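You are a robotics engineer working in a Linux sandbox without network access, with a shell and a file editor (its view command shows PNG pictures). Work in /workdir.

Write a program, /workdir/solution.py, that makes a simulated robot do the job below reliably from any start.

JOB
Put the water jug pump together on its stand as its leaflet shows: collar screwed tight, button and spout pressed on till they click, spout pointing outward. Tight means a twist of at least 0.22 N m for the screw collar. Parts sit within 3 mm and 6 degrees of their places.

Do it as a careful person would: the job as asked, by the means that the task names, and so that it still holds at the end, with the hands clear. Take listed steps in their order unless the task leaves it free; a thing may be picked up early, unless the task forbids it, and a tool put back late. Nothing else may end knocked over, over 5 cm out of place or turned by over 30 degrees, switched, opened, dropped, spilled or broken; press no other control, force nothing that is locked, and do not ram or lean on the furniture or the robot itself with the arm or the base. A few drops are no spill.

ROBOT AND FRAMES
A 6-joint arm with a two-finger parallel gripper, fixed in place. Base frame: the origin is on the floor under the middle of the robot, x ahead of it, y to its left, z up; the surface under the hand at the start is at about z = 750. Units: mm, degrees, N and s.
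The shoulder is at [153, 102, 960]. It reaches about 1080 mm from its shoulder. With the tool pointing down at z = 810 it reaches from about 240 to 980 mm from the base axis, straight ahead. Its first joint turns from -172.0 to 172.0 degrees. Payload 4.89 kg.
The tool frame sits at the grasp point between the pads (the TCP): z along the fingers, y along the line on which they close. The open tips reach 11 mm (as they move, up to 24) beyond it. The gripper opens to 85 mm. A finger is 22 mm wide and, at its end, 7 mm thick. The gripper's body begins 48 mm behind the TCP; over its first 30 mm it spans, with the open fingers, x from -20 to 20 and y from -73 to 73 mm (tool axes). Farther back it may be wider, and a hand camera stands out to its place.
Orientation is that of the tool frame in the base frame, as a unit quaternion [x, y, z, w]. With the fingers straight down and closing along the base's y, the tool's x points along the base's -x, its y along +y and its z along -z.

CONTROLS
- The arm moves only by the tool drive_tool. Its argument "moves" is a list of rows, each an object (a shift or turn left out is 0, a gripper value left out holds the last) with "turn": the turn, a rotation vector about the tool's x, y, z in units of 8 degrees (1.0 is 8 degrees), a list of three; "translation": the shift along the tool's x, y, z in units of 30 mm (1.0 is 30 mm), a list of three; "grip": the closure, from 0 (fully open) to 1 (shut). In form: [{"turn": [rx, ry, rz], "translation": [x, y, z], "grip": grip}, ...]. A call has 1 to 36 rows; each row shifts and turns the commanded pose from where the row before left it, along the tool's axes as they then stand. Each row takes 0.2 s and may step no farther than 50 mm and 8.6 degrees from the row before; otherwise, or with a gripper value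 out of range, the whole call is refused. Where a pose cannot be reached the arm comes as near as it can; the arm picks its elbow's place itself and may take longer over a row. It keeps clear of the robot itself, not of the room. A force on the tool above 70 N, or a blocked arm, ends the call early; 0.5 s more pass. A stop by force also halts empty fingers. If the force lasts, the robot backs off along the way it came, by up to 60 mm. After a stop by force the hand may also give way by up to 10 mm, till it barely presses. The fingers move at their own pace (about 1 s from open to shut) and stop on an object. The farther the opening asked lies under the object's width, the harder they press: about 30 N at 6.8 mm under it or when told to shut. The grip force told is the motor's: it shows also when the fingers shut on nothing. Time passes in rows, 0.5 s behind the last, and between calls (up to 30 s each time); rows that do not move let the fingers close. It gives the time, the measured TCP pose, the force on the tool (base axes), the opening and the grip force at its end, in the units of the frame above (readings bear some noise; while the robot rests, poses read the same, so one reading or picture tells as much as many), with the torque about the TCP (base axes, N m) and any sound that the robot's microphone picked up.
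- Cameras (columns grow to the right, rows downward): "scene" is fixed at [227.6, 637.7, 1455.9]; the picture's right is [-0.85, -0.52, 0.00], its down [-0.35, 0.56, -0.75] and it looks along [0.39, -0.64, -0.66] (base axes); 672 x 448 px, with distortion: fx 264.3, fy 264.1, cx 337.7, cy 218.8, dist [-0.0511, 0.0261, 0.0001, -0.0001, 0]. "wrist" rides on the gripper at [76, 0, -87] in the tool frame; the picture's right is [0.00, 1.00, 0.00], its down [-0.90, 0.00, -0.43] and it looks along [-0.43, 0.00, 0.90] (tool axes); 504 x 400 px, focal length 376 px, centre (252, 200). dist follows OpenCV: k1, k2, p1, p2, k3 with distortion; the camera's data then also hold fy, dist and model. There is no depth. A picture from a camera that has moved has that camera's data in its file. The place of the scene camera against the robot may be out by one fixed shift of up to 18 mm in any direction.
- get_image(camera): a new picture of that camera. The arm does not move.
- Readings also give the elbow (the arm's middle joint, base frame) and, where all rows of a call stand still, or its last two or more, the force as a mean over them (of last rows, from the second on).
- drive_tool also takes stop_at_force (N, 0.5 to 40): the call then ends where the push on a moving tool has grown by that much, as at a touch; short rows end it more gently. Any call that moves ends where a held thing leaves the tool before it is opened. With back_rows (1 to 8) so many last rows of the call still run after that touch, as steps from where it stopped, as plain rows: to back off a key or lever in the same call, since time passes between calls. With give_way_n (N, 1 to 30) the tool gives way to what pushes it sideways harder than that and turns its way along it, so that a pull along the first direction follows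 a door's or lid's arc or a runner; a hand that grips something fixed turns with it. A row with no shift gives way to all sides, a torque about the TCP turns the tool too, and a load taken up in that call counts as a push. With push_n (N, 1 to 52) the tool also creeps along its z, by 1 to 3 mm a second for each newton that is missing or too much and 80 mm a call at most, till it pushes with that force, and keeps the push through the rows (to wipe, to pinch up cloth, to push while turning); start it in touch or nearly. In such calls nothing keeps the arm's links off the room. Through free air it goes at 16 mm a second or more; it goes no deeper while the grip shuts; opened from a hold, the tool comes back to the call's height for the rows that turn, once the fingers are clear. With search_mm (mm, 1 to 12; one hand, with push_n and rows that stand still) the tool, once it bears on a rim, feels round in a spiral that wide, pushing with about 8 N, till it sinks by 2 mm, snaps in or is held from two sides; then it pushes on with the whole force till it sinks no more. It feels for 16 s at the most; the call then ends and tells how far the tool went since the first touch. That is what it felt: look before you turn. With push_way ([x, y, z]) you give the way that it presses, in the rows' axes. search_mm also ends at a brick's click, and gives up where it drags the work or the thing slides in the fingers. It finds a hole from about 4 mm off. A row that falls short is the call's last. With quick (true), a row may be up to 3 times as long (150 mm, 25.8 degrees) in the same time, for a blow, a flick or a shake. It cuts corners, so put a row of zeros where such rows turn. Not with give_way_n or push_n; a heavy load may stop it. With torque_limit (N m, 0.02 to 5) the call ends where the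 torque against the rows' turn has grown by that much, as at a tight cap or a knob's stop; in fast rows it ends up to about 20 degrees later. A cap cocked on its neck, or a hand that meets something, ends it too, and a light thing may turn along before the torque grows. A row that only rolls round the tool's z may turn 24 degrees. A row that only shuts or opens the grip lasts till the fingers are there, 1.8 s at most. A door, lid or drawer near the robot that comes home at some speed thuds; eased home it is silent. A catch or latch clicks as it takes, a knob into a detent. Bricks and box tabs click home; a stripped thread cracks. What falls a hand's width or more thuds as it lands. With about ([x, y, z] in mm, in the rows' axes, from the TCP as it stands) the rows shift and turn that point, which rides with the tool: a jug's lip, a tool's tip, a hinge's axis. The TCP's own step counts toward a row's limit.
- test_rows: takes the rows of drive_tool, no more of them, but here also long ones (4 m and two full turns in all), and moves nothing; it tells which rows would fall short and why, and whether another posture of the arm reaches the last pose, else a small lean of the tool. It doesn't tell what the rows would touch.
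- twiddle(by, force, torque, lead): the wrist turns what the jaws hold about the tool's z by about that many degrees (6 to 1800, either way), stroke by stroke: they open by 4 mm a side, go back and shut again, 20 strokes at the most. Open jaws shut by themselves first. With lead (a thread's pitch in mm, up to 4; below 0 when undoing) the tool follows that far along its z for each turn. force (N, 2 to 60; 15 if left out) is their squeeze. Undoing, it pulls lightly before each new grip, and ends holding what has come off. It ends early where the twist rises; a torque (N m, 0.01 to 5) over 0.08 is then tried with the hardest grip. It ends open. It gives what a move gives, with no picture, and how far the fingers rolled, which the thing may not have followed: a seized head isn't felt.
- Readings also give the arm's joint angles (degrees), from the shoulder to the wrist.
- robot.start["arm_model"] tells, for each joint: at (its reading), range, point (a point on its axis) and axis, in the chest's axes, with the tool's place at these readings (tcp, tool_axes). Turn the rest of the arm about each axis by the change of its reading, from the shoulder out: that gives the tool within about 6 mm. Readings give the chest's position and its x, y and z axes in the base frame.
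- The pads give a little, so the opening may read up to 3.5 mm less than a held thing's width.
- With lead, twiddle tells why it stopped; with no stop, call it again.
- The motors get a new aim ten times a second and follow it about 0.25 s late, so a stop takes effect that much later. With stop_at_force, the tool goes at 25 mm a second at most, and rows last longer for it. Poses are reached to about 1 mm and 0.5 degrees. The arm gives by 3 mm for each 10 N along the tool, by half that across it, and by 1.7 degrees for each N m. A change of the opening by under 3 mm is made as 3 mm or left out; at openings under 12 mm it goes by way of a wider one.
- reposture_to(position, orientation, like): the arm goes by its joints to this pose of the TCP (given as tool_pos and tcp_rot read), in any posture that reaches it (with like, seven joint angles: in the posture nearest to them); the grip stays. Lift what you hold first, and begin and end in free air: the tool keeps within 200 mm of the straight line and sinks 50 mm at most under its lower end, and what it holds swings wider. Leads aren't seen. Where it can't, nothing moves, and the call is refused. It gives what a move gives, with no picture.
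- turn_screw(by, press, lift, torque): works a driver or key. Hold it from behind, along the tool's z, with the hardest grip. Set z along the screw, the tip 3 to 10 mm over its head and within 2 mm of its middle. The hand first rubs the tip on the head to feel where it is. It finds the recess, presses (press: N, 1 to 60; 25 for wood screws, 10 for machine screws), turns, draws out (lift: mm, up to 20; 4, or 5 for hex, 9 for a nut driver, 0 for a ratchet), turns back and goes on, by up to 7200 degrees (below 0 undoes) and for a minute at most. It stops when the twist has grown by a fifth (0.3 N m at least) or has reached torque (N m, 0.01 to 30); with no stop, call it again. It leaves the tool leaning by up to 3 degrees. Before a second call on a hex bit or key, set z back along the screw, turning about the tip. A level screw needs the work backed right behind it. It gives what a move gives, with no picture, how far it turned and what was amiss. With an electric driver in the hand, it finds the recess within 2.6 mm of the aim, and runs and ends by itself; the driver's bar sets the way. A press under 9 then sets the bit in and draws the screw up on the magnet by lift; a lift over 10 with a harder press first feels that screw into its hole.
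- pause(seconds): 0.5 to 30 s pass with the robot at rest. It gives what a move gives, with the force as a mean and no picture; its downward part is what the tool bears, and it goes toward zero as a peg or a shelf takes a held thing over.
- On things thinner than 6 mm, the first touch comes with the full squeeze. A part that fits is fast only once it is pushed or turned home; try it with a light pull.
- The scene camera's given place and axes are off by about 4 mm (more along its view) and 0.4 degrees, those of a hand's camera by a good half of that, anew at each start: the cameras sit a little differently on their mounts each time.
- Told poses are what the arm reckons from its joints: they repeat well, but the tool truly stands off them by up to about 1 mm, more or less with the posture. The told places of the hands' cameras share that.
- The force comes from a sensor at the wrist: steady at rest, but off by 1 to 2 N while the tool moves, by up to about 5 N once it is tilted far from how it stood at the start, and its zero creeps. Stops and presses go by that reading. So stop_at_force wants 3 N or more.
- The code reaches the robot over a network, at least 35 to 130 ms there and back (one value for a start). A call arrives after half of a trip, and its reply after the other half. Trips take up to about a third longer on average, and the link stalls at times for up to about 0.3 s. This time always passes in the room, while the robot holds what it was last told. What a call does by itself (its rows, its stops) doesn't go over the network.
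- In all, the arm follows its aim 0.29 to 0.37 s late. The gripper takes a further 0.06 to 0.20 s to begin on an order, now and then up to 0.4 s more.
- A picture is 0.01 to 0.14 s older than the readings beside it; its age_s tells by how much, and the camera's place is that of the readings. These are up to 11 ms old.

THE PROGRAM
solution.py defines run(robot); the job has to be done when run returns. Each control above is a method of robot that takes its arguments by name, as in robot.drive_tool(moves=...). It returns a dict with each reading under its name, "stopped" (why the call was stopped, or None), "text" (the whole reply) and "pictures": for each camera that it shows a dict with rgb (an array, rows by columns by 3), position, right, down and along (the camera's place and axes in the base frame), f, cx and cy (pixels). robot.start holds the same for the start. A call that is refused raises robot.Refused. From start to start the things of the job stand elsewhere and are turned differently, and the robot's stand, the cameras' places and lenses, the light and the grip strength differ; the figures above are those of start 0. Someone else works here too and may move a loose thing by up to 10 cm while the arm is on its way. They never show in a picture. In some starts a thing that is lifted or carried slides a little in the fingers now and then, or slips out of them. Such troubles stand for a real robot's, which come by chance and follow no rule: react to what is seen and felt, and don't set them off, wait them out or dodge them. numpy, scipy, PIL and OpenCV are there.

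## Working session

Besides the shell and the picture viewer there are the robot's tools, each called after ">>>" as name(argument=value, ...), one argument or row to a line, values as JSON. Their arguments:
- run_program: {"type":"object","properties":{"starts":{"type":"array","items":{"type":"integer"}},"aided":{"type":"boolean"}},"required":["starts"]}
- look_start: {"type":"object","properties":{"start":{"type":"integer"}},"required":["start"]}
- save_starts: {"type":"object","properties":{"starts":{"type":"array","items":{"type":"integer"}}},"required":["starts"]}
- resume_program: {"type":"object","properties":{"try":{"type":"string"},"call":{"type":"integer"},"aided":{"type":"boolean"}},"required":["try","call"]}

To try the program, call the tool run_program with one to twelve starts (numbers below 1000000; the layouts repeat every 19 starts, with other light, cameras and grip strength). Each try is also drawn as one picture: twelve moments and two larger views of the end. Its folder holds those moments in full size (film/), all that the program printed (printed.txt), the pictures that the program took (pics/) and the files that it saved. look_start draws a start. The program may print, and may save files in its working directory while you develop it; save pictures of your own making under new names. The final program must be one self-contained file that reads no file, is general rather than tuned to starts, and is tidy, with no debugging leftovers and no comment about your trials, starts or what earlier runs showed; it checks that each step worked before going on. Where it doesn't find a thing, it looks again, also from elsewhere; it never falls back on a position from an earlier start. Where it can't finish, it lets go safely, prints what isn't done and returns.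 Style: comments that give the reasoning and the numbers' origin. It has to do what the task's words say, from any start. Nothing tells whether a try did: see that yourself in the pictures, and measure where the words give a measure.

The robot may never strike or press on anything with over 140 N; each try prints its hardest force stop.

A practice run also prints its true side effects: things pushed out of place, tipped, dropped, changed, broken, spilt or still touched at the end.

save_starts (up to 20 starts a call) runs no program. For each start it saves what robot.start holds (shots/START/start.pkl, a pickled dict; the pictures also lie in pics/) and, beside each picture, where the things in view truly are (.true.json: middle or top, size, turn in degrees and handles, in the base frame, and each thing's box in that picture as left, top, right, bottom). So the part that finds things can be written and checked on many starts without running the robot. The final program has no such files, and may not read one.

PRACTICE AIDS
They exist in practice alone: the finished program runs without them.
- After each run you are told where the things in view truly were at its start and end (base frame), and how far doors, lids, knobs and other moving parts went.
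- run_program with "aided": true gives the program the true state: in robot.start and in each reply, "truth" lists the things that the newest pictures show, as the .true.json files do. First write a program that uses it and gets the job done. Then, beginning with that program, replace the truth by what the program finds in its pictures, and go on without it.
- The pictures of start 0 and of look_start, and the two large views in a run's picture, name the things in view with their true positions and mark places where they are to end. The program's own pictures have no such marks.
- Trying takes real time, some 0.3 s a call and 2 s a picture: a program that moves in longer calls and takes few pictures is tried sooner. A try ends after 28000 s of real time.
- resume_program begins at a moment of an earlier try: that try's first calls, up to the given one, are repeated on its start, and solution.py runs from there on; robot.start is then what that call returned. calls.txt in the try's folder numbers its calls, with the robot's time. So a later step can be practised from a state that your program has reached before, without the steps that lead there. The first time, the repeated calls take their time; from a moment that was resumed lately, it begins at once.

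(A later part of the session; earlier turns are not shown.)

```bash
cd /workdir && cat src/f_bench.py && cat dev/trace.py dev/build.sh dev/brief.sh dev/data.py dev/ed.py dev/t_drop.py
```

```text
# ---------------------------------------------------------------------------
# What is known of the things on the table.
# ---------------------------------------------------------------------------
SURE = 0.36  # share of the outline from which a thing counts as seen; see Match


class Trouble(Exception):
    """A step did not go as planned; the job looks again and tries anew."""


class Terrain:
    """The heights of things over the table, in 2 mm cells of the leaflet's frame."""
    CORNER, SIZE = np.array([-800, -950]), (800, 600)

    def __init__(self, leaflet, things):
        self.back, self.maps = inv(leaflet), {}
        self.tops = np.full(self.SIZE, TABLE, np.float32)
        for shape, place in things:
            self.add(apply(place, shape.skin))

    def add(self, points):
        np.maximum.at(self.tops, self.cells(points), points[:, 2])

    def cells(self, points):
        xy = (points @ self.back[:2, :3].T + self.back[:2, 3] - self.CORNER) / 2
        return tuple(np.clip(xy[..., k], 0, self.SIZE[k] - 1).astype(int) for k in (0, 1))

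    def height(self, points, side=2):
        """The highest thing within side mm of each point."""
        if side not in self.maps:
            tops = cv2.dilate(self.tops, cv2.getStructuringElement(cv2.MORPH_ELLIPSE, (side + 1,) * 2))
            # A wall stands 115 mm or more behind the leaflet's middle, and another 600 mm to its right.
            tops[:, (100 - self.CORNER[1]) // 2:] = tops[(570 - self.CORNER[0]) // 2:] = np.inf
            self.maps[side] = tops
        return self.maps[side][self.cells(points)]

    def lack(self, points, side=2):
        """How far these points have to go up to be clear; below 0 they are clear by that much."""
        return float((self.height(points, side) - points[:, 2]).max())


def has_prints(view, leaflet):
    """Whether the dark pictures show: along most of their borders it is far darker inside than outside."""
    rims = [(corners[1:].mean(0), np.r_[corners[1:], (corners[1:] + corners[:-1]) / 2]) for corners in PRINTS]
    inner, outer = (view.pixels(apply(inv(view.camera) @ leaflet,
                                      np.concatenate([middle + scale * (rim - middle) for middle, rim in rims])))
                    for scale in (0.75, 1.2))
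    darker = view.image[view.cells(inner)].sum(1) < 0.65 * view.image[view.cells(outer)].sum(1)
    darker = darker[view.shows(inner) & view.shows(outer)]
    return len(darker) >= 6 and darker.mean() > 0.6


def find_leaflet(view):
    """Searches 340 to 960 mm ahead of the camera; the leaflet faces the robot to within 36 degrees."""
    points = [view.camera[:3, 3] * [1, 1, 0] + spin(EZ * (heading(view.camera[:3, 2]) + aside)) @ [ahead, 0, TABLE]
              for ahead in (450, 650, 850) for aside in (-24, -8, 8, 24)]
    starts = [upright(p, outward(p) - 90 + yaw) for p in points for yaw in range(-36, 37, 6)]
    return best(match for match in search(LEAFLET, [view], starts, 112, 14)
                if tint(LEAFLET, [view], match.place, GREY) > 0.7 and has_prints(view, match.place))


def flipped(part, place):
    """The same place for a part that may go in either way up, with its ends changed over."""
    return place @ pose(2 * part.shape.middle * EZ, spin(EX * 180))


class Bench:
    def __init__(self, leaflet):
        self.leaflet = leaflet
        self.boards, self.holders = [], []  # (shape, pose) each
        self.stand = None
        self.seated = {}                    # part: pose in the stand's frame
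        self.loose = {}                     # part: pose in the base frame

    def pump(self, but=None):
        return [(part.shape, self.stand @ place) for part, place in self.seated.items() if part is not but]

    def plates(self):
        return self.boards + ([] if self.stand is None else [(STAND, self.stand)])

    def things(self, but=None):
        return ([(LEAFLET, self.leaflet)] + self.plates() + self.holders + self.pump(but)
                + [(part.shape, place) for part, place in self.loose.items() if part is not but])

    def terrain(self, but=None):
        return Terrain(self.leaflet, self.things(but))

    def crest(self):
        """The height of the pump's top, as far as it is built."""
        return max(apply(place, shape.skin)[:, 2].max() for shape, place in self.pump() + [(STAND, self.stand)])

    def screens(self, point, but=None):
        """The things near enough to hide something at this point."""
        return [(shape, place) for shape, place in self.things(but)
                if norm(apply(place, shape.middle) - point) < shape.radius + 110]

    def goal(self, part, host=-1):
        """Where a part comes to rest, upright and in line with the top of one of its hosts."""
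        place = raised(part.seat, part.proud)
        if part.hosts:
            host = part.hosts[host]
            mouth = [*part.seat[:2, 3], 40 if host is body else host.shape.bounds[1, 2]]
            place[:2, 3] = apply(self.seated[host], mouth)[:2]
        return self.stand @ place

    def follow_stand(self, views, others=()):
        """Measures the stand anew, with a search if it is no longer where it was. Gives how far it has gone."""
        others = self.pump() + list(others)
        match = fit(STAND, views, self.stand, FLAT, reaches=(5, 3, 2, 2), others=others)
        if match.share < 0.5:
            starts = [self.stand @ upright((0, 0, 0), yaw) for yaw in range(-30, 31, 5)]
            for near in search(STAND, views, starts, 120, 6, others[len(self.seated):], keep=3):
                pump = [(part.shape, near.place @ place) for part, place in self.seated.items()]
                match = best([match, fit(STAND, views, near.place, FLAT, others=pump + others[len(pump):])])
        if match.share < SURE:
            raise Trouble("the stand is not in sight")
        gone = norm(apply(match.place, grid((-50, 50), (0,))) - apply(self.stand, grid((-50, 50), (0,)))).max()
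        self.stand = match.place
        return gone

    def tiles(self, xs, ys, yaws):
        return [self.leaflet @ upright(point, yaw) for point in grid(xs, ys) for yaw in yaws]

    def find_stand(self, views, others=()):
        """Searches the table in front of the leaflet. The plate looks the same half a turn round, so each find
        is tried both ways; its height is left free, to take up what the camera's place is off."""
        tiles = self.tiles((-300, -100, 100, 300), (-430, -230), np.arange(0, 180, 7.5))
        middle = pose(STAND.middle)
        found = best(fit(STAND, facing(views, place[:3, 3], STAND.radius), place @ middle @ upright((0, 0, 0), yaw) @ inv(middle),
                         (8, 8, 5, 0.01, 0.01, 5), reaches=(14, 8, 5, 3, 2, 2), others=others)
                     for _, place in scans(STAND, views, tiles, 100, 8)[:4] for yaw in (0, 180))
        found.place[2, 3] = TABLE
        return found

    def find_boards(self, views):
        self.boards, self.holders = [], []
        tiles = self.tiles(range(-400, 401, 200), (-430, -230), np.arange(0, 90, 7.5))
        others = self.things()
        for match in search(BOARD, views, tiles, 100, 8, others, keep=10):
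            if len(self.boards) == 2 or match.share < SURE or any(norm(match.place[:2, 3] - place[:2, 3]) < 150 for _, place in self.plates()):
                continue
            self.boards.append((BOARD, match.place))
            holder, shape = max(((fit(shape, views, match.place @ upright((0, 0, 0), yaw) @ pose(at),
                                      (2, 2, 0.01, 0.01, 0.01, 0.01), reaches=(4, 2, 2)), shape)
                                 for at, shape in HOLDERS for yaw in (0, 90, 180, 270)), key=lambda pair: pair[0].merit)
            self.holders.append((shape, holder.place))

    def find(self, part, views, points=None):
        """Looks for a part, lying any way, round the given points or else anywhere on the table."""
        shape = part.shape
        if points is None:
            everywhere = apply(self.leaflet, grid(range(-570, 571, 6), range(-760, 100, 6), (15, 45)))
            points = [place[:3, 3] + 55 * EZ for _, place in self.holders if part is spout]
            points += spots(views, part.colour, everywhere, self.things(part), 24 if part.colour == GREY else 4)
        beds = Terrain(self.leaflet, self.plates() + self.pump())
        reach = 4 * round((0.55 * shape.radius + 8) / 4)
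        found, top = Match(), 0.2
        for point in points:
            starts = [pose(point, rest) @ pose(-shape.middle) for rest in part.rests]
            for score, place in scans(shape, views, starts, reach, 4, lambda p: beds.tops[beds.cells(p)])[:6]:
                top = max(top, score)
                if score > 0.8 * top:
                    found = best([found, self.judge(part, views, place)])
            if found.share > 0.5 and top > 0.3:
                break
        return self.turned(part, views, found)

    def turned(self, part, views, match):
        """The bulk of some parts fits in any turn about their axis, so these are tried all round."""
        step = {spring: 90, body: 18, spout: 24}.get(part, 360) if match.share > 0.15 else 360
        return best([match] + [self.judge(part, views, match.place @ upright((0, 0, 0), turn))
                               for turn in range(step, 360, step)])

    def judge(self, part, views, start, **options):
        """Fits a loose part; no match if it has the wrong colour or lies in something else."""
        middle = apply(start, part.shape.middle)
        others = self.screens(middle, part)
        views = facing(views, middle, part.shape.radius)
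        match = fit(part.shape, views, start, others=others, **options)
        skin = apply(match.place, part.shape.skin[::4])
        inside = max([shape.holds(apply(inv(place), skin)).mean() for shape, place in others] + [0])
        if inside > 0.15 or skin[:, 2].min() < TABLE - 5 or tint(part.shape, views, match.place, part.colour, others) < 0.5:
            return Match()
        if part.reversible and tilt_of(match.place) > 90:
            match.place = flipped(part, match.place)
        return match

    def find_parts(self, views):
        """Large and coloured parts first, since what is found is struck out for the rest."""
        self.loose = {}
        for part in (body, collar, bung, button, ring, spout, bellows, spring, riser):
            if part not in self.seated:
                match = self.find(part, views)
                if match.share > SURE:
                    self.loose[part] = match.place


# ===== development wrapper =====
import time as _time, pickle as _pickle, traceback as _tb
np.set_printoptions(precision=1,suppress=True,linewidth=200)
_S={'pic':0,'call':0,'truth':{},'depth':0,'t0':_time.process_time()}
_F=open('trace.txt','w')
def _p(*a): print('%4d %3d %4.0f'%(_S['call'],_S['pic'],_time.process_time()-_S['t0']),'  '*_S['depth']+' '.join(str(x) for x in a),file=_F,flush=True)
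def _d(T): return '%s t%.1f y%.0f'%(T[:3,3],tilt_of(T),heading(T[:3,0]))
def _e(part,place):
    t=_S['truth'].get(part.name)
    return '' if t is None else 'ERR %s tilt %.0f/%d'%(apply(place,part.shape.middle)-t['centre'],tilt_of(place),t['tilt'])
def _wrap(cls,name,after=None,enter=False):
    f=getattr(cls,name)
    def g(self,*a,**k):
        tag=name+' '+' '.join(x.name if isinstance(x,Part) else str(x) for x in list(a)+list(k.values()) if isinstance(x,(Part,bool,int,float,tuple)))
        if enter: _p('>',tag); _S['depth']+=1
        try: r=f(self,*a,**k)
        except Exception as e:
            _S['depth']-=enter; _p('!',tag,repr(e)); raise
        _S['depth']-=enter
        if after: 
            s=after(self,r,*a,**k)
            if s is not None: _p(tag,s)
        return r
    setattr(cls,name,g)
def _drive(self,r,rows,**k):
    _S['call']+=1; R=self.reply; heard=[l for l in R['text'].split('\n') if l.startswith('heard') or 'out of reach' in l]
    if not r or heard or 'push_n' in k or (len(rows)==1 and 'turn' in rows[0] and 'translation' not in rows[0]):
        return '%s tcp %s F %s T %s gap %s/%s %s %s'%(r,self.tcp[:3,3],R['wrist_force'],R['ft_torque'],R['finger_gap'],R['gripper_force'],(R['stopped'] or '')[:60],heard)
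_wrap(Arm,'drive',_drive)
def _look(self):
    r=self.robot.get_image(camera='wrist'); _S['pic']+=1; _S['call']+=1
    _S['truth'].update({t['name']:t for t in r.get('truth',[])})
    j=_S['job']; b=j.bench; e=dict(gap=self.gap,truth=dict(_S['truth']),held=j.grip and (j.grip.part.name,j.grip.held.copy(),j.grip.width))
    if b: e.update(leaflet=b.leaflet,stand=b.stand,boards=[p for _,p in b.boards],holders=[(int(s is HOLDERS[1][1]),p) for s,p in b.holders],loose={p.name:v.copy() for p,v in b.loose.items()},seated={p.name:v.copy() for p,v in b.seated.items()})
    _L['pics'][_S['pic']]=e; _L.update(told=self.told_mount,mount=self.mount,stand=b and b.stand)
    return View(r['pictures']['wrist'],self.gap,self.told_mount,self.mount)
Arm.look=_look
_L={'pics':{}}
_wrap(Job,'__init__',lambda s,r,*a:_S.update(job=s))
_wrap(Job,'find_leaflet',lambda s,r:_d(r))
_wrap(Job,'explore',lambda s,r:'stand %s mount %s boards %d '%(_d(s.bench.stand),(s.arm.mount-s.arm.told_mount)[:3,3],len(s.bench.boards))+'missing %s'%[p.name for p in PARTS if p not in s.bench.loose],True)
_wrap(Job,'survey',lambda s,r,*a:len(r))
_wrap(Job,'fit',lambda s,r,p:r,True)
_wrap(Job,'locate',lambda s,r,p:_d(s.bench.loose[p])+' '+_e(p,s.bench.loose[p]))
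_wrap(Job,'take',lambda s,r,p:'gap %.1f force %.0f slant %.0f pose %s'%(s.arm.gap,s.arm.reply['gripper_force'],angle_between(s.grip.held[:3,2],-EZ),posture(s.arm.aim,True)[0].round()))
_wrap(Job,'line_up',lambda s,r,p,high:r if not r else None)
_wrap(Job,'insert',lambda s,r,p:'%s at %s'%(r,_d(inv(s.bench.stand)@s.arm.tcp@s.grip.held)))
_wrap(Job,'inspect',lambda s,r,p:'%s %s'%(None if r is None else round(r,1),_d(s.bench.seated[p])+' '+_e(p,s.bench.stand@s.bench.seated[p]) if p in s.bench.seated else 'loose '+_d(inv(s.bench.stand)@s.bench.loose[p])+_e(p,s.bench.loose[p])))
_wrap(Job,'drag',lambda s,r,p:'',True); _wrap(Job,'set_down',lambda s,r:'',True); _wrap(Job,'press',lambda s,r,*a:r,True); _wrap(Job,'screw',lambda s,r:r,True); _wrap(Job,'correct_spout',lambda s,r:r,True)
_wrap(Bench,'follow_stand',lambda s,r,*a:'gone %.1f'%r if r>1 else None)
_wrap(Bench,'find',lambda s,r,p,*a:'%.2f %s'%(r.share,_d(r.place) if r.count else '') if r.share<0.45 else None)
_in=in_fingers
def in_fingers(grip,view,others):
    r=_in(grip,view,others); m=grip.part.shape.middle
    if r is None: _p('in_fingers None'); return r
    _p('in_fingers',apply(r,m)-apply(grip.held,m),turn_of(r@inv(grip.held)),'%.2f'%fit(grip.part.shape,[view],view.tool@r,(.1,)*6,reaches=(2,)).share,_e(grip.part,view.tool@r)); return r
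_run=run
def run(robot):
    try: _run(robot)
    except Exception: _tb.print_exc(file=__import__('sys').stdout); raise
    finally: _pickle.dump(_L,open('log.pkl','wb'))
    _p('end')
#!/bin/bash
cd /workdir
if [ "$1" = final ]; then cat src/[a-z]_*.py > solution.py; else cat src/[a-z]_*.py dev/trace.py > solution.py; fi
python3 -m py_compile solution.py && wc -l solution.py
#!/bin/bash
# the unusual lines of runs
for d in "$@"; do echo "== $d"; grep -hE "! |False$|None|set_down|gone [0-9]{2}|gone [3-9]|left the|missing \['|Not done|together|Traceback|Error| end$" $d/trace.txt $d/printed.txt | grep -v "drive 4 False" | grep -vE "! (take|locate|insert|line_up|set_down|inspect)|Trying|> " | cut -c1-170 | head -${N:-14}; done
exec(open('/workdir/dev/lib.py').read())
MOUNT=pose((77.05,-0.15,-86.25),np.array([[0,1,0],[-0.9024,0,-0.4309],[-0.4309,0,0.9024]]).T)
def load(k):
    d=glob.glob('/workdir/runs/02[23]_start%d'%(38+k))[0]
    L=pickle.load(open(d+'/log.pkl','rb')); truth={}
    for e in L[::-1]:
        for t in e[3]: truth.setdefault(t['name'],t)
    return [View(e[1],e[2],MOUNT,MOUNT) for e in L],truth
def err(part,place,t):
    c=apply(place,part.shape.middle); return '%s %.0f,%.0f t%d/%d'%(part.name.split()[1][:4],norm((c-t['centre'])[:2]),(c-t['centre'])[2],tilt_of(place),t['tilt'])
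def bench(k,views=True):
    V,tr=load(k) if views else ([],None); lf,st,mount,bo,ho,lo=pickle.load(open('/workdir/cache/bench%d.pkl'%k,'rb'))
    b=Bench(lf); b.stand=st; b.boards=[(BOARD,p) for p in bo[:2]]; b.holders=[(HOLDERS[0 if t else 1][1],p) for t,p in ho[:2]]
    b.loose={p:lo[p.name] for p in PARTS if p.name in lo}
    for v in V: v.mount_at(mount)
    return b,V,tr
def pic(run,call,gap=85,shift=None,mount=None):
    f='/workdir/runs/%s/pics/%03d_wrist'%(run,call); p=json.load(open(f+'.json')); p['rgb']=cv2.imread(f+'.png')[:,:,::-1].copy()
    return View(p,gap,MOUNT,mount if mount is not None else pose(shift)@MOUNT if shift is not None else MOUNT)
def calls(run): return sorted(int(os.path.basename(f).split('_')[0]) for f in glob.glob('/workdir/runs/%s/pics/*_wrist.png'%run))[1:]
class Run:
    """Pictures of a traced run, with the calibrated mount."""
    def __init__(s,run):
        s.run=run; s.C=calls(run); f='/workdir/cache/%s.pkl'%run
        if os.path.exists('/workdir/runs/%s/log.pkl'%run):
            s.log=pickle.load(open('/workdir/runs/%s/log.pkl'%run,'rb')); s.told,s.mount,s.stand=s.log['told'],s.log['mount'],s.log['stand']; return
        s.log=None
        st=pickle.load(open('/workdir/shots/%s/start.pkl'%run.split('start')[1],'rb'))
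        s.told=s.mount=inv(pose(st['tool_pos'],Rotation.from_quat(st['tcp_rot']).as_matrix()))@camera_of(st['pictures']['wrist'])
        if not os.path.exists(f):
            import re
            m=re.search(r'\d+ +(\d+) +\d+ explore +stand \[([^\]]*)\] t\S+ y(\S+)',open('/workdir/runs/%s/printed.txt'%run).read())
            n=int(m[1]); pickle.dump(calibrate([s(k) for k in range(n-3,n+1)],upright([float(x) for x in m[2].split()],float(m[3])),s.told)[1:],open(f,'wb'))
        s.stand,s.mount=pickle.load(open(f,'rb'))
    def __call__(s,n,gap=85):
        if s.log: gap=s.log['pics'][n]['gap']
        f='/workdir/runs/%s/pics/%03d_wrist'%(s.run,s.C[n-1]); p=json.load(open(f+'.json')); p['rgb']=cv2.imread(f+'.png')[:,:,::-1].copy()
        return View(p,gap,s.told,s.mount)
    def bench(s,n):
        e=s.log['pics'][n]; b=Bench(e['leaflet']); b.stand=e['stand']; N={p.name:p for p in PARTS}
        b.boards=[(BOARD,p) for p in e['boards']]; b.holders=[(HOLDERS[k][1],p) for k,p in e['holders']]
        b.loose={N[k]:v for k,v in e['loose'].items()}; b.seated={N[k]:v for k,v in e['seated'].items()}; return b
def edit(name,*pairs):
    p='/workdir/src/'+name; s=open(p).read()
    for a,b in zip(pairs[::2],pairs[1::2]):
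        assert s.count(a)==1,(name,s.count(a),a)
        s=s.replace(a,b)
    open(p,'w').write(s)
def between(name,a,b,new):
    p='/workdir/src/'+name; s=open(p).read(); i=s.index(a); j=s.index(b,i) if b else len(s)
    open(p,'w').write(s[:i]+new+s[j:])
exec(open('/workdir/dev/data.py').read())
rng=np.random.default_rng(int(sys.argv[3]) if len(sys.argv)>3 else 0)
def rests(p):
    if p is spout: return {'+y':spin(EY*0)@swing(unit(np.array([.03,1,.09])),-EZ),'-y':swing(unit(np.array([.03,-1,.09])),-EZ)}
    if p is body: return {'s+':swing(p.beds[1],-EZ),'s-':swing(p.beds[2],-EZ),'top':swing(p.beds[3],-EZ)}
    if p is riser: return {'lie':spin(EY*82.7)}
    if p is bellows: return {'lie':spin(EY*96)}
    if p in (ring,spring): return {'lie':spin(EY*90)}
    return {'wheel':spin(EY*(90 if p is not bung else 115)),'top':spin(EY*180)}
def settle(p,T):
    R=T[:3,:3]; t=tilt_of(T)
    if p.tip and t<p.tip/0.7: R=swing(R[:,2],EZ)@R
    elif p.shape.round:
        w={riser:82.7,bellows:96,bung:115}.get(p,90) if t<140 else 180
        R=spin(EZ*heading(R[:,2]))@spin(EY*w)
    else:
        bed=min(p.beds[1:],key=lambda b:(R@b)[2]); R=swing(R@bed,-EZ)@R
    P=pose(apply(T,p.shape.middle),R)@pose(-p.shape.middle); return raised(P,TABLE-apply(P,p.shape.skin)[:,2].min())
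class FA: pass
for p in [globals()[n] for n in sys.argv[1].split(',')]:
  for name,R in rests(p).items():
    res=[];t0=time.time()
    for k in eval(sys.argv[2]):
        b,_,_=bench(k,False)
        if p not in b.loose: continue
        home=b.loose[p][:3,3]
        for q in PARTS[:PARTS.index(p)]: b.loose.pop(q,None); b.seated[q]=q.seat
        del b.loose[p]; T=b.terrain()
        for _ in range(100):
            P=pose(home+rng.normal(0,50,3),spin(EZ*rng.uniform(0,360))@R); pts=apply(P,p.shape.skin)
            h=T.height(pts)
            if h.max()<TABLE+9 and np.ptp(h)<1: break
        P=raised(P,h.max()-pts[:,2].min()); log=''
        try:
            for i in range(4):
                c,g,tcp,op=grasp(p,P,b.goal(p),T)
                if g is None: raise Trouble("grip")
                d=delivery(g,b.goal(p),T); log+='%d'%round(angle_between(g.held[:3,2],-EZ))
                if d:
                    log+='ok'+('%+d'%heading((inv(b.stand)@d[1]@g.held)[:3,0]) if p is spout else ''); break
                tcp=parking(g,b,tcp); P=settle(p,tcp@g.held); log+='>t%d>'%tilt_of(P)
            else: log+='LOOP'
        except Trouble as e: log+='FAIL(%s)'%str(e)[:9]
        res.append(log)
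    print(p.name,name,' '.join(res),'%.0fs'%(time.time()-t0),flush=True)
```

```bash
cd /workdir && cat src/b_shape.py src/e_vision.py
```

```text
# ---------------------------------------------------------------------------
# Shapes: what a thing's outline looks like from any side.
# ---------------------------------------------------------------------------
class Shape:
    """A rigid thing made of turned pieces, prisms and pipes."""
    SPACING = 2.5  # between outline points, about 5 px in a close view

    def __init__(self, rough=0.0):
        self.rough = rough               # how far flutes and ribs stand out of the shape
        self.creases = np.zeros((0, 6))  # sharp edges: point, tangent
        self.hoops = np.zeros((0, 8))    # round walls: middle, axis, radius, slope
        self.skin = np.zeros((0, 3))     # points all over the surface
        self.solids = []
        self.thin = False
        self.round = True                # the same all round its z axis

    @cached_property
    def bounds(self):
        return np.array([self.skin.min(0) - 1.5, self.skin.max(0) + 1.5])

    @cached_property
    def middle(self):
        return self.bounds.mean(0)

    @cached_property
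    def radius(self):
        return norm(self.skin - self.middle).max()

    def _along(self, a, b):
        count = max(1, round(norm(b - a) / self.SPACING))
        return a + ((np.arange(count) + 0.5) / count)[:, None] * (b - a)

    def _circle(self, radius):
        count = max(8, round(2 * np.pi * radius / self.SPACING))
        a = np.arange(count) * 2 * np.pi / count
        return np.c_[np.cos(a), np.sin(a), 0 * a]

    @staticmethod
    def _section(polygon):
        """A test for points in a polygon that is shrunk by 0.5 mm, so that an edge does not hide itself."""
        low = polygon.min(0) - 2
        mask = np.zeros(((polygon.max(0) + 2 - low) * 4).astype(int)[::-1], np.uint8)
        cv2.fillPoly(mask, [np.round((polygon - low) * 4).astype(np.int32)], 1)
        mask = cv2.erode(mask, np.ones((5, 5), np.uint8)) > 0
        return lambda a, b: mask[np.clip((b - low[1]) * 4 + 0.5, 0, mask.shape[0] - 1).astype(int),
                                 np.clip((a - low[0]) * 4 + 0.5, 0, mask.shape[1] - 1).astype(int)]

    def lathe(self, profile, rims, at=(0, 0, 0)):
        """A turned piece. profile: (r, z) corners, anticlockwise; rims: those that show as edges."""
        profile, at = np.array(profile, float), np.array(at, float)
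        for r, z in rims:
            u = self._circle(r)
            self.creases = np.r_[self.creases, np.c_[at + r * u + z * EZ, np.cross(EZ, u)]]
        for a, b in zip(profile, np.roll(profile, -1, 0)):
            for r, z in self._along(a, b):
                self.skin = np.r_[self.skin, at + r * self._circle(r) + z * EZ]
                if r > 0 and b[1] - a[1] > 0.5 * norm(b - a) and norm(b - a) > 1.9:
                    self.hoops = np.r_[self.hoops, [[*(at + z * EZ), *EZ, r, (b[0] - a[0]) / (b[1] - a[1])]]]
        within = self._section(np.where(profile == 0, [-2, 0], profile))
        self.solids.append(lambda p: within(np.hypot(p[..., 0] - at[0], p[..., 1] - at[1]), p[..., 2] - at[2]))
        return self

    def lines(self, *corners):
        """Sharp edges from corner to corner."""
        for a, b in zip(np.array(corners[:-1], float), np.array(corners[1:], float)):
            points = self._along(a, b)
            self.creases = np.r_[self.creases, np.c_[points, 0 * points + unit(b - a)]]
        return self

    def prism(self, section, x0, x1):
        """A bar along x with the given (y, z) section."""
        section = np.c_[np.zeros(len(section)), section]
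        for a, b in zip(section, np.roll(section, -1, 0)):
            self.lines(b + x0 * EX, a + x0 * EX, a + x1 * EX, b + x1 * EX)
            face = self._along(a, b)[:, None] + self._along(x0 * EX, x1 * EX)
            self.skin = np.r_[self.skin, face.reshape(-1, 3)]
        within = self._section(section[:, 1:])
        self.solids.append(lambda p: within(p[..., 1], p[..., 2]) & (p[..., 0] > x0 + 0.5) & (p[..., 0] < x1 - 0.5))
        self.round = False
        return self

    def pipe(self, path, radius):
        """A round pipe along a line of points."""
        path = np.array(path, float)
        middles = []
        for a, b in zip(path[:-1], path[1:]):
            axis = unit(b - a)
            for middle in self._along(a, b):
                middles.append(middle)
                self.hoops = np.r_[self.hoops, [[*middle, *axis, radius, 0]]]
                self.skin = np.r_[self.skin, middle + radius * self._circle(radius) @ swing(EZ, axis).T]
        tree = cKDTree(middles[1:-1])
        self.solids.append(lambda p: tree.query(p, distance_upper_bound=radius)[0] < radius - 0.5)
        self.round = False
        return self

    def wire(self, path):
        """A wire: so thin that it shows as one line and hides nothing."""
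        self.creases = np.c_[path, unit(np.gradient(path, axis=0))]
        self.skin, self.thin = path, True
        return self

    def holds(self, points):
        """Which points (shape's frame) lie in the material."""
        return np.any([solid(points) for solid in self.solids] + [np.zeros(points.shape[:-1], bool)], 0)

    def hides(self, points, eye):
        """Which points this shape hides from the eye (all in the shape's frame)."""
        low, high = self.bounds
        ray = unit(eye - points)
        near, far = np.sort([(low - points) / (ray + 1e-9), (high - points) / (ray + 1e-9)], 0)
        near, far = np.maximum(near.max(1), 1.2), np.minimum(far.min(1), norm(eye - points))
        hidden, some = np.zeros(len(points), bool), far > near
        stride = max(1.2, self.radius / 40)
        if some.any():
            steps = np.minimum(near[some, None] + np.arange(0, (far - near).max(), stride), far[some, None])
            hidden[some] = self.holds(points[some, None] + steps[..., None] * ray[some, None]).any(1)
        return hidden

    def outline(self, eye):
        """Points and tangents of all edges that the eye (shape's frame) sees."""
        middle, axis, radius, slope = self.hoops[:, :3], self.hoops[:, 3:6], self.hoops[:, 6], self.hoops[:, 7]
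        height = ((eye - middle) * axis).sum(1)
        across = eye - middle - height[:, None] * axis
        cosine = (radius + slope * height) / np.maximum(norm(across), 1e-6)  # where a ray grazes the wall
        grazed, edges = np.abs(cosine) < 0.95, [self.creases]
        for side in (1, -1):
            sine = side * np.sqrt(np.maximum(1 - cosine ** 2, 0))
            out = cosine[:, None] * unit(across) + sine[:, None] * np.cross(axis, unit(across))
            edges.append(np.c_[middle + radius[:, None] * out, unit(axis + slope[:, None] * out)][grazed])
        edges = np.concatenate(edges)
        edges = edges[~self.hides(edges[:, :3], eye)]
        return edges[:, :3], edges[:, 3:]


    def sketch(self, eye):
        """A coarse outline for searching: some 70 points, kept in store for sight lines 12 degrees apart."""
        sight = eye - self.middle
        turn = spin(EZ * (heading(sight) if self.round else 0))
        points, tangents = self._sketch(tuple(np.round(5 * unit(sight @ turn))))
        return points @ turn.T, tangents @ turn.T

    @lru_cache(maxsize=None)
    def _sketch(self, sight):
        points, tangents = self.outline(self.middle + (300 + self.radius) * unit(np.array(sight)))
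        some, apart = [], np.full(len(points), np.inf)
        while len(some) < min(len(points), 70):  # spread evenly, so that a small feature counts
            some.append(apart.argmax())
            apart = np.minimum(apart, norm(points - points[some[-1]]))
        return points[some], tangents[some]


# ---------------------------------------------------------------------------
# Seeing: shapes are fitted to the edges in pictures of the hand camera.
# ---------------------------------------------------------------------------
def camera_of(picture):
    axes = np.array([picture[k] for k in ("right", "down", "along")]).T
    return pose(picture["position"], Rotation.from_matrix(axes).as_matrix())


def likeness(pixels, colour):
    """How well each pixel has this hue; 13 degrees in colour space cover the cameras' casts."""
    cosine = np.minimum(unit(pixels + 4) @ unit(np.array(colour, np.float32)), 1)
    return np.exp(-(np.degrees(np.arccos(cosine)) / 13) ** 4)


class View:
    """One picture with its camera, its colour slopes and the pixels that the fingers leave clear."""

    def __init__(self, picture, gap, told_mount, mount):
        self.rgb, self.f, self.gap = picture["rgb"], picture["f"], gap
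        self.centre = np.array([picture["cx"], picture["cy"]]) - 0.5  # pixel middles lie at whole numbers
        self.tool = camera_of(picture) @ inv(told_mount)
        self.image = cv2.GaussianBlur(self.rgb.astype(np.float32), (0, 0), 0.7)
        self.image *= 128 / np.percentile(self.image, 60)
        self.slope = [cv2.Sobel(self.image, -1, 1 - k, k, scale=1 / 8) for k in (0, 1)]
        # The median slope is that of the grain; an edge counts half when it is 3 times as steep.
        self.faint = max(3 * float(np.median(norm(self.slope[0]))), 2.5)
        self.mount_at(mount)

    def mount_at(self, mount):
        """Takes the camera to sit at this pose in the tool frame."""
        self.camera = self.tool @ mount
        self.clear = np.zeros(self.rgb.shape[:2], np.uint8)
        self.clear[2:-2, 2:-2] = 1
        for low, high, _ in list(zip(*hand_boxes(self.gap)))[:10]:
            self.paint(self.clear, apply(inv(mount), grid(*zip(low - 0.7, high + 0.7))))
        self.responses = {}

    def paint(self, mask, points):
        """Zeroes the convex patch that these points (camera's frame) cover."""
        uv = np.clip(self.pixels(points[points[:, 2] > 5]), -3000, 3000)
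        if len(uv) > 2:
            cv2.fillConvexPoly(mask, cv2.convexHull(np.round(uv).astype(np.int32)), 0)

    def pixels(self, points):
        """Pixels of points given in the camera's frame."""
        return self.centre + self.f * points[..., :2] / np.maximum(points[..., 2:], 1.0)

    def cells(self, uv):
        """Rows and columns; what lies outside the picture goes to its border, which is never clear."""
        return (np.clip(uv[..., 1] + 0.5, 0, self.clear.shape[0] - 1).astype(int),
                np.clip(uv[..., 0] + 0.5, 0, self.clear.shape[1] - 1).astype(int))

    def shows(self, uv):
        return self.clear[self.cells(uv)] > 0

    def hidden(self, points, others):
        """Which points (base frame) lie behind one of the other things."""
        hidden = np.zeros(len(points), bool)
        for other, where in others:
            hidden[~hidden] = other.hides(apply(inv(where), points[~hidden]), apply(inv(where), self.camera[:3, 3]))
        return hidden

    def edges(self, shape, place, others=()):
        """The visible outline of a shape at a place in the camera's frame: points, pixels, normals."""
        points, tangents = shape.outline(inv(place)[:3, 3])
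        points, tangents = apply(place, points), tangents @ place[:3, :3].T
        uv = self.pixels(points)
        run = self.pixels(points + 0.1 * tangents) - uv
        keep = self.shows(uv) & (norm(run) > 0.03 * self.f / points[:, 2])  # not seen end on
        keep[keep] = ~self.hidden(apply(self.camera, points[keep]), others)
        return points[keep], uv[keep], unit(run[keep])[:, ::-1] * [1, -1]

    def across(self, uv, normals, offsets, thin):
        """How much of an edge (thin: of a bright line) lies at each offset along each normal."""
        nx, ny = normals[:, 0, None, None], normals[:, 1, None, None]

        def slopes(shifts):
            at = (uv[:, None, None] + shifts[:, None, None] * normals[:, None, None]
                  + np.array([-1.5, 0, 1.5])[:, None] * (normals[:, ::-1] * [-1, 1])[:, None, None])
            at = at.astype(np.float32).reshape(len(uv), -1, 2)
            return np.array([cv2.remap(s, at, None, cv2.INTER_LINEAR).reshape(len(uv), -1, 3, 3).mean(2)
                             for s in self.slope])
        gx, gy = (slopes(offsets - 1) - slopes(offsets + 1)) / 2 if thin else slopes(offsets)
        strength = (gx * nx + gy * ny).sum(-1) / np.sqrt(3) if thin else norm(gx * nx + gy * ny)
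        return np.maximum(strength - norm(gx * ny - gy * nx), 0)

    def match(self, uv, normals, reach, thin):
        """For each outline pixel the offset to the likeliest edge nearby, and how clear that is (0 to 1)."""
        offsets = np.arange(-reach - 1, reach + 1.01, 0.5)
        g = self.across(uv, normals, offsets, thin)
        before, mid, after = g[:, :-2], g[:, 1:-1], g[:, 2:]
        clarity = mid ** 2 / (mid ** 2 + self.faint ** 2) * ((mid >= before) & (mid > after))
        merit = clarity * mid ** 0.25 * np.exp(-(offsets[1:-1] / reach) ** 2 * 1.5)
        pick = np.arange(len(uv)), merit.argmax(1)
        bend = np.minimum(before[pick] - 2 * mid[pick] + after[pick], -1e-6)
        return offsets[1:-1][pick[1]] + np.clip(0.25 * (before - after)[pick] / bend, -0.3, 0.3), clarity[pick]

    @cached_property
    def grain(self):
        """For each pixel how clear an edge runs through it, and twice the angle of its normal (radians)."""
        gx, gy = self.slope
        stretch, shear = (gx * gx - gy * gy).sum(2), 2 * (gx * gy).sum(2)
        power = np.hypot(stretch, shear)
        return power / (power + self.faint ** 2), np.arctan2(shear, stretch)

    def response(self, slack):
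        """For eight directions, in percent: does an edge within slack pixels run this way rather than any way?"""
        if slack not in self.responses:
            clarity, double = self.grain
            disc = cv2.getStructuringElement(cv2.MORPH_ELLIPSE, (2 * slack + 1,) * 2)
            maps = np.array([cv2.dilate(clarity * np.maximum(np.cos(double - k * np.pi / 4), 0) ** 2, disc)
                             for k in range(8)], np.float32)
            self.responses[slack] = (100 * (maps - 0.7 * maps.mean(0)) * self.clear).astype(np.int8)
        return self.responses[slack]

    def cue(self, colour, free):
        """Where a thing may be: its colour or, for a colourless one, edges that run more than one way."""
        if colour != GREY:
            return cv2.GaussianBlur(likeness(self.image, colour) * free, (0, 0), 10)
        clarity, double = self.grain
        weight = clarity ** 2 * free * cv2.erode(likeness(self.image, GREY), np.ones((5, 5)))
        total, stretch, shear = (cv2.GaussianBlur(weight * m, (0, 0), 12) for m in (1, np.cos(double), np.sin(double)))
        return total - 0.8 * np.hypot(stretch, shear)


def adjust(shape, views, place, spread, reaches=(8, 5, 3, 2, 2), others=()):
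    """Least squares on the edges. place(x, view) is the shape's pose in that view's camera; x starts at 0
    with the given spread. Returns x, the share of the outline that lies on edges, and its count of points."""
    spread = np.array(spread, float)
    x = np.zeros(len(spread))
    for reach in reaches:
        rows, misses, clarity, rough = [], [], [], []
        for view in views:
            now = place(x, view)
            points, uv, normals = view.edges(shape, now, others)
            if len(uv) < 8:
                continue
            own = apply(inv(now), points)
            rows.append(np.array([((view.pixels(apply(place(x + d, view), own)) - uv) * normals).sum(1) / 0.01
                                  for d in 0.01 * np.eye(len(x))]).T)
            rough.append(shape.rough * view.f / points[:, 2])
            miss, clear = view.match(uv, normals, reach + round(rough[-1].mean()), shape.thin)
            misses.append(miss)
            clarity.append(clear)
        if not rows:
            return x, 0.0, 0
        rows, misses, clarity, rough = map(np.concatenate, (rows, misses, clarity, rough))
        step, scatter = np.zeros(len(x)), np.hypot(0.3 * reach, rough)
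        for _ in range(5):
            # Neighbouring points err together, hence the factor 0.25 against the spread.
            weight = 0.25 * clarity / (scatter ** 2 + (misses - rows @ step) ** 2)
            step = np.linalg.solve(rows.T * weight @ rows + np.diag(spread ** -2.0),
                                   rows.T @ (weight * misses) - x / spread ** 2)
        x = x + step
    return x, float(np.mean(clarity * np.exp(-((misses - rows @ step) / np.hypot(1.2, rough)) ** 2))), len(misses)


class Match:
    """A pose, and the share of the outline that lies on edges there. A thing that is there reaches
    0.5 to 0.9, one that is not about 0.15. Of two matches, the one with more outline weighs more."""

    def __init__(self, place=None, share=0.0, count=0):
        self.place, self.share, self.count = place, share, count
        self.merit = (share - 0.15) * count ** 0.3 if count else -1.0


def best(matches):
    return max(matches, key=lambda match: match.merit, default=Match())


FREE = (6, 6, 6, 12, 12, 12)           # spreads of a fit: shifts along, then turns about, the thing's own axes
FLAT = (8, 8, 0.01, 0.01, 0.01, 5)     # a thing that stands flat on the table


def fit(shape, views, start, spread=FREE, **options):
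    """The pose near start in which the shape fits the views best."""
    def nudged(x):
        return start @ pose(shape.middle + x[:3], spin(x[3:])) @ pose(-shape.middle)
    x, share, count = adjust(shape, views, lambda x, view: inv(view.camera) @ nudged(x), spread, **options)
    return Match(nudged(x), share, count)


def scan(shape, views, start, shifts, slack):
    """Tries the shape at start plus each of the shifts (base frame); gives the best score and its pose."""
    total, count = np.zeros(len(shifts)), np.zeros(len(shifts))
    for view in views:
        place = inv(view.camera) @ start
        points, tangents = shape.sketch(inv(place)[:3, 3])
        points = apply(place, points)
        run = view.pixels(points + tangents @ place[:3, :3].T) - view.pixels(points)
        way = np.round(np.arctan2(-run[:, 0], run[:, 1]) * 8 / np.pi).astype(int) % 8
        cells = view.cells(view.pixels(points + (shifts @ view.camera[:3, :3])[:, None]))
        total += view.response(slack)[(way, *cells)].mean(1) / 100
        count += view.clear[cells].mean(1)
    score = total / (count + 0.4)  # a glimpse of a corner must not win
    return score.max(), pose(shifts[score.argmax()]) @ start


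def facing(views, point, radius):
    """The views in which something of a ball round the point can show."""
    def faces(view):
        p = apply(inv(view.camera), point)
        return p[2] > 30 and np.all(np.abs(p[:2]) < view.centre / view.f * p[2] + 0.7 * radius)
    return [view for view in views if faces(view)]


def scans(shape, views, starts, reach, step, ground=None):
    """Scans a square round each start pose; gives scores and poses, the best first.
    With ground, a function of points, each trial pose is set down on what lies under it."""
    square = grid(*[np.arange(-reach, reach + 0.1, step)] * 2)
    finds = []
    for start in starts:
        shifts = square
        if ground:
            skin = apply(start, shape.skin[::3])
            foot = skin[skin[:, 2] < skin[:, 2].min() + 1].mean(0)
            shifts = square + np.outer(ground(foot + square) - foot[2], EZ)
        seen = facing(views, apply(start, shape.middle), shape.radius + reach)
        finds.append(scan(shape, seen, start, shifts, max(1, round(step / 3))))
    return sorted(finds, key=lambda find: -find[0])


def search(shape, views, starts, reach, step, others=(), keep=5):
    """For a large thing that stands flat: fits the most promising finds of a scan and gives them, the best first."""
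    matches = [fit(shape, facing(views, apply(place, shape.middle), shape.radius), place, FLAT,
                   reaches=(step + 4, 8, 5, 3, 2, 2), others=others)
               for _, place in scans(shape, views, starts, reach, step)[:keep]]
    return sorted(matches, key=lambda match: -match.merit)


def tint(shape, views, place, colour, others=()):
    """The share of a shape's picture that has the colour."""
    points, values = apply(place, shape.skin[::1 + len(shape.skin) // 150]), [np.zeros(1)]
    for view in facing(views, apply(place, shape.middle), shape.radius):
        uv = view.pixels(apply(inv(view.camera), points))
        values.append(likeness(view.image[view.cells(uv[view.shows(uv) & ~view.hidden(points, others)])], colour))
    return float(np.concatenate(values).mean())


def spots(views, colour, points, others, count):
    """Those of the points where the views agree best that there is something which is not known yet."""
    total, seen = np.zeros(len(points)), np.zeros(len(points))
    for view in views:
        free = view.clear.copy()
        for other, where in others:
            place = inv(view.camera) @ where
            if other in (STAND, BOARD):  # a part may lie on these, so only their edges are struck out
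                free[view.cells(view.edges(other, place)[1])] = 0
            else:
                view.paint(free, apply(place, other.skin[::5]))
        free = cv2.erode(free, np.ones((9, 9), np.uint8))
        cells = view.cells(view.pixels(apply(inv(view.camera), points)))
        total += np.sqrt(np.maximum(view.cue(colour, free), 0))[cells] * free[cells]
        seen += free[cells]
    score, found = total / (seen + 0.5), []
    while len(found) < count and score.max() > 0.05:
        found.append(points[score.argmax()])
        score[norm((points - found[-1])[:, :2]) < 36] = 0
    return found


def calibrate(views, stand, mount):
    """Fits the stand and the camera's pose on the hand together, in views that turn round the stand.
    The camera may be 8 mm off along the fingers, too far for one fit, so it starts from three depths."""
    def fitted(stand, mount):
        def seats(x):
            return stand @ upright(x[:3], x[3]), mount @ pose(x[4:7], spin(x[7:]))
        x, share, _ = adjust(STAND, views, lambda x, view: inv(view.tool @ seats(x)[1]) @ seats(x)[0],
                             (4, 4, 0.3, 3, 3, 3, 3, 0.3, 0.3, 0.3), reaches=(14, 8, 5, 3, 2, 2))
        return (share, *seats(x))
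    return max((fitted(stand, raised(mount, depth)) for depth in (-6, 0, 6)), key=lambda result: result[0])
```

```bash
cd /workdir && ls runs | tail -14; grep -n "spout" runs/032_start64/trace.txt | cut -c1-200 | head -70; cat dev/lib.py
```

```text
030_start62
031_start58
032_start63
032_start64
032_start65
032_start66
032_start67
032_start68
032_start69
032_start70
032_start71
032_start72
032_start73
032_start75
106: 387  95   61 > fit pump spout
107: 393  97   63   locate pump spout [934.8 171.6 762.6] t2.0 y-40 ERR [ 0.2  0.  -1.9] tilt 2/2
108: 400  98   64   take pump spout gap 10.4 force 29 slant 10 pose [ 4.  6. -5. 44.]
111: 405 100   65   line_up pump spout True False
115: 413 102   65   insert pump spout True at [66.2  1.4 71.9] t0.2 y-0
125: 429 104   66   inspect pump spout None loose [65.1  0.6 71.8] t0.0 y-0ERR [-151.2  113.2  100.4] tilt 0/95
126: 429 104   66 fit pump spout False
127: 429 104   66 > fit pump spout
128: 433 106   68   find pump spout 0.26 [736.1 296.2 829.2] t83.6 y-33
129: 445 110   71   locate pump spout [997.4 202.5 769.2] t95.4 y-92 ERR [ 2.7 -0.2 -0.2] tilt 95/95
130: 453 111   71   take pump spout gap 18.0 force 26 slant 60 pose [ 5. 35. -4.  6.]
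132: 455 112   71   insert pump spout False at [306.4  53.2  42.4] t95.0 y-55
136: 461 112   72 fit pump spout False
137: 461 112   72 > fit pump spout
138: 470 114   73   locate pump spout [706.2 188.  761.5] t96.8 y-89 ERR [ 2.5 -0.2 -0.5] tilt 97/95
139: 478 115   74   take pump spout gap 18.0 force 25 slant 90 pose [ 5.  6. -1.  3.]
141: 480 116   74   insert pump spout False at [  80.9 -130.9   35.4] t96.2 y-51
145: 486 116   75 fit pump spout False
146: 486 116   75 > fit pump spout
147: 495 118   76   locate pump spout [692.  201.  761.9] t97.1 y-90 ERR [ 2.6  0.6 -0.3] tilt 97/95
148: 503 119   76   take pump spout gap 18.0 force 25 slant 90 pose [ 7.  5. -2.  7.]
150: 505 120   76   insert pump spout False at [  62.4 -128.6   34. ] t95.4 y-54
154: 511 120   77 fit pump spout False
155: 511 120   77 > fit pump spout
156: 520 122   79   locate pump spout [677.6 214.5 762.3] t96.9 y-90 ERR [ 2.3  0.1 -0. ] tilt 97/95
157: 528 123   79   take pump spout gap 18.0 force 25 slant 90 pose [ 8.  5. -1.  8.]
159: 530 124   79   insert pump spout False at [  43.2 -127.3   34.1] t95.5 y-53
163: 536 124   80 fit pump spout False
164: 536 124   80 > fit pump spout
165: 545 126   81   locate pump spout [677.4 215.  762.3] t97.1 y-90 ERR [ 3.  -0.2 -0.3] tilt 97/95
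166: 553 127   82   take pump spout gap 18.0 force 26 slant 90 pose [ 8.  5. -1.  8.]
168: 555 128   82   insert pump spout False at [  42.3 -126.4   34.3] t94.7 y-53
172: 561 128   83 fit pump spout False
173: 561 128   83 > fit pump spout
174: 570 130   84   locate pump spout [677.9 214.7 761.7] t95.8 y-90 ERR [2.6 0.3 0.1] tilt 96/95
175: 578 131   84   take pump spout gap 18.0 force 26 slant 90 pose [8. 5. 0. 7.]
177: 580 132   84   insert pump spout False at [  42.4 -126.9   35.3] t95.5 y-53
181: 586 132   85 fit pump spout False
182: 586 132   85 > fit pump spout
183: 595 134   87   locate pump spout [678.4 215.2 762.6] t97.0 y-90 ERR [2.1 0.6 0.2] tilt 97/95
184: 603 135   87   take pump spout gap 18.0 force 26 slant 90 pose [ 8.  5. -1.  8.]
186: 605 136   87   insert pump spout False at [  43.2 -125.3   33.9] t94.9 y-53
190: 611 136   88 fit pump spout False
191: 611 136   88 > fit pump spout
192: 620 138   89   locate pump spout [677.9 215.  762.1] t96.6 y-90 ERR [ 2.7  0.4 -0.1] tilt 97/95
193: 628 139   89   take pump spout gap 18.0 force 26 slant 90 pose [ 8.  5. -1.  8.]
195: 630 140   90   insert pump spout False at [  42.9 -126.1   34.8] t95.5 y-53
199: 636 140   91 fit pump spout False
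200: 636 140   91 > fit pump spout
201: 645 142   92   locate pump spout [676.9 214.7 763. ] t97.5 y-90 ERR [2.7 0.3 0.3] tilt 97/95
202: 653 143   92   take pump spout gap 18.0 force 25 slant 90 pose [ 8.  4. -1.  8.]
204: 655 144   92   insert pump spout False at [  43.2 -127.1   33.3] t94.4 y-53
208: 661 144   93 fit pump spout False
import glob,pickle,json,time,sys,os
for _f in sorted(glob.glob('/workdir/src/[a-z]_*.py')): exec(compile(open(_f).read(),_f,'exec'))
def overlay(view,items,sc=3,pad=12,others=(),gamma=0.75):
    pts=[view.edges(s,inv(view.camera)@T,others)[1] for s,T in items]
    allp=np.concatenate(pts)
    if not len(allp): return np.zeros((50,50,3),np.uint8)
    lo=np.maximum(allp.min(0)-pad,0).astype(int); hi=(allp.max(0)+pad).astype(int)
    im=view.rgb[lo[1]:hi[1],lo[0]:hi[0],::-1]
    im=cv2.resize((255*(im/255.)**gamma).astype(np.uint8),None,fx=sc,fy=sc,interpolation=cv2.INTER_CUBIC)
    for k,uv in enumerate(pts):
        for p in uv: cv2.circle(im,tuple(np.round(((p-lo+0.5)*sc-0.5)*8).astype(int)),8,[(0,255,0),(255,0,255),(0,255,255)][k%3],-1,cv2.LINE_AA,3)
    return im[::-1,::-1].copy()
def sheet(ims,out,W=1900):
    rows=[[]]
    for i in ims:
        if sum(j.shape[1] for j in rows[-1])+i.shape[1]>W and rows[-1]: rows.append([])
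        rows[-1].append(i)
    R=[]
    for r in rows:
        h=max(i.shape[0] for i in r); x=np.hstack([np.pad(i,((0,h-i.shape[0]),(0,0),(0,0))) for i in r]); R.append(x)
    w=max(r.shape[1] for r in R)
    cv2.imwrite(out,np.vstack([np.pad(r,((0,0),(0,w-r.shape[1]),(0,0))) for r in R]))
np.set_printoptions(precision=2,suppress=True,linewidth=160)
```

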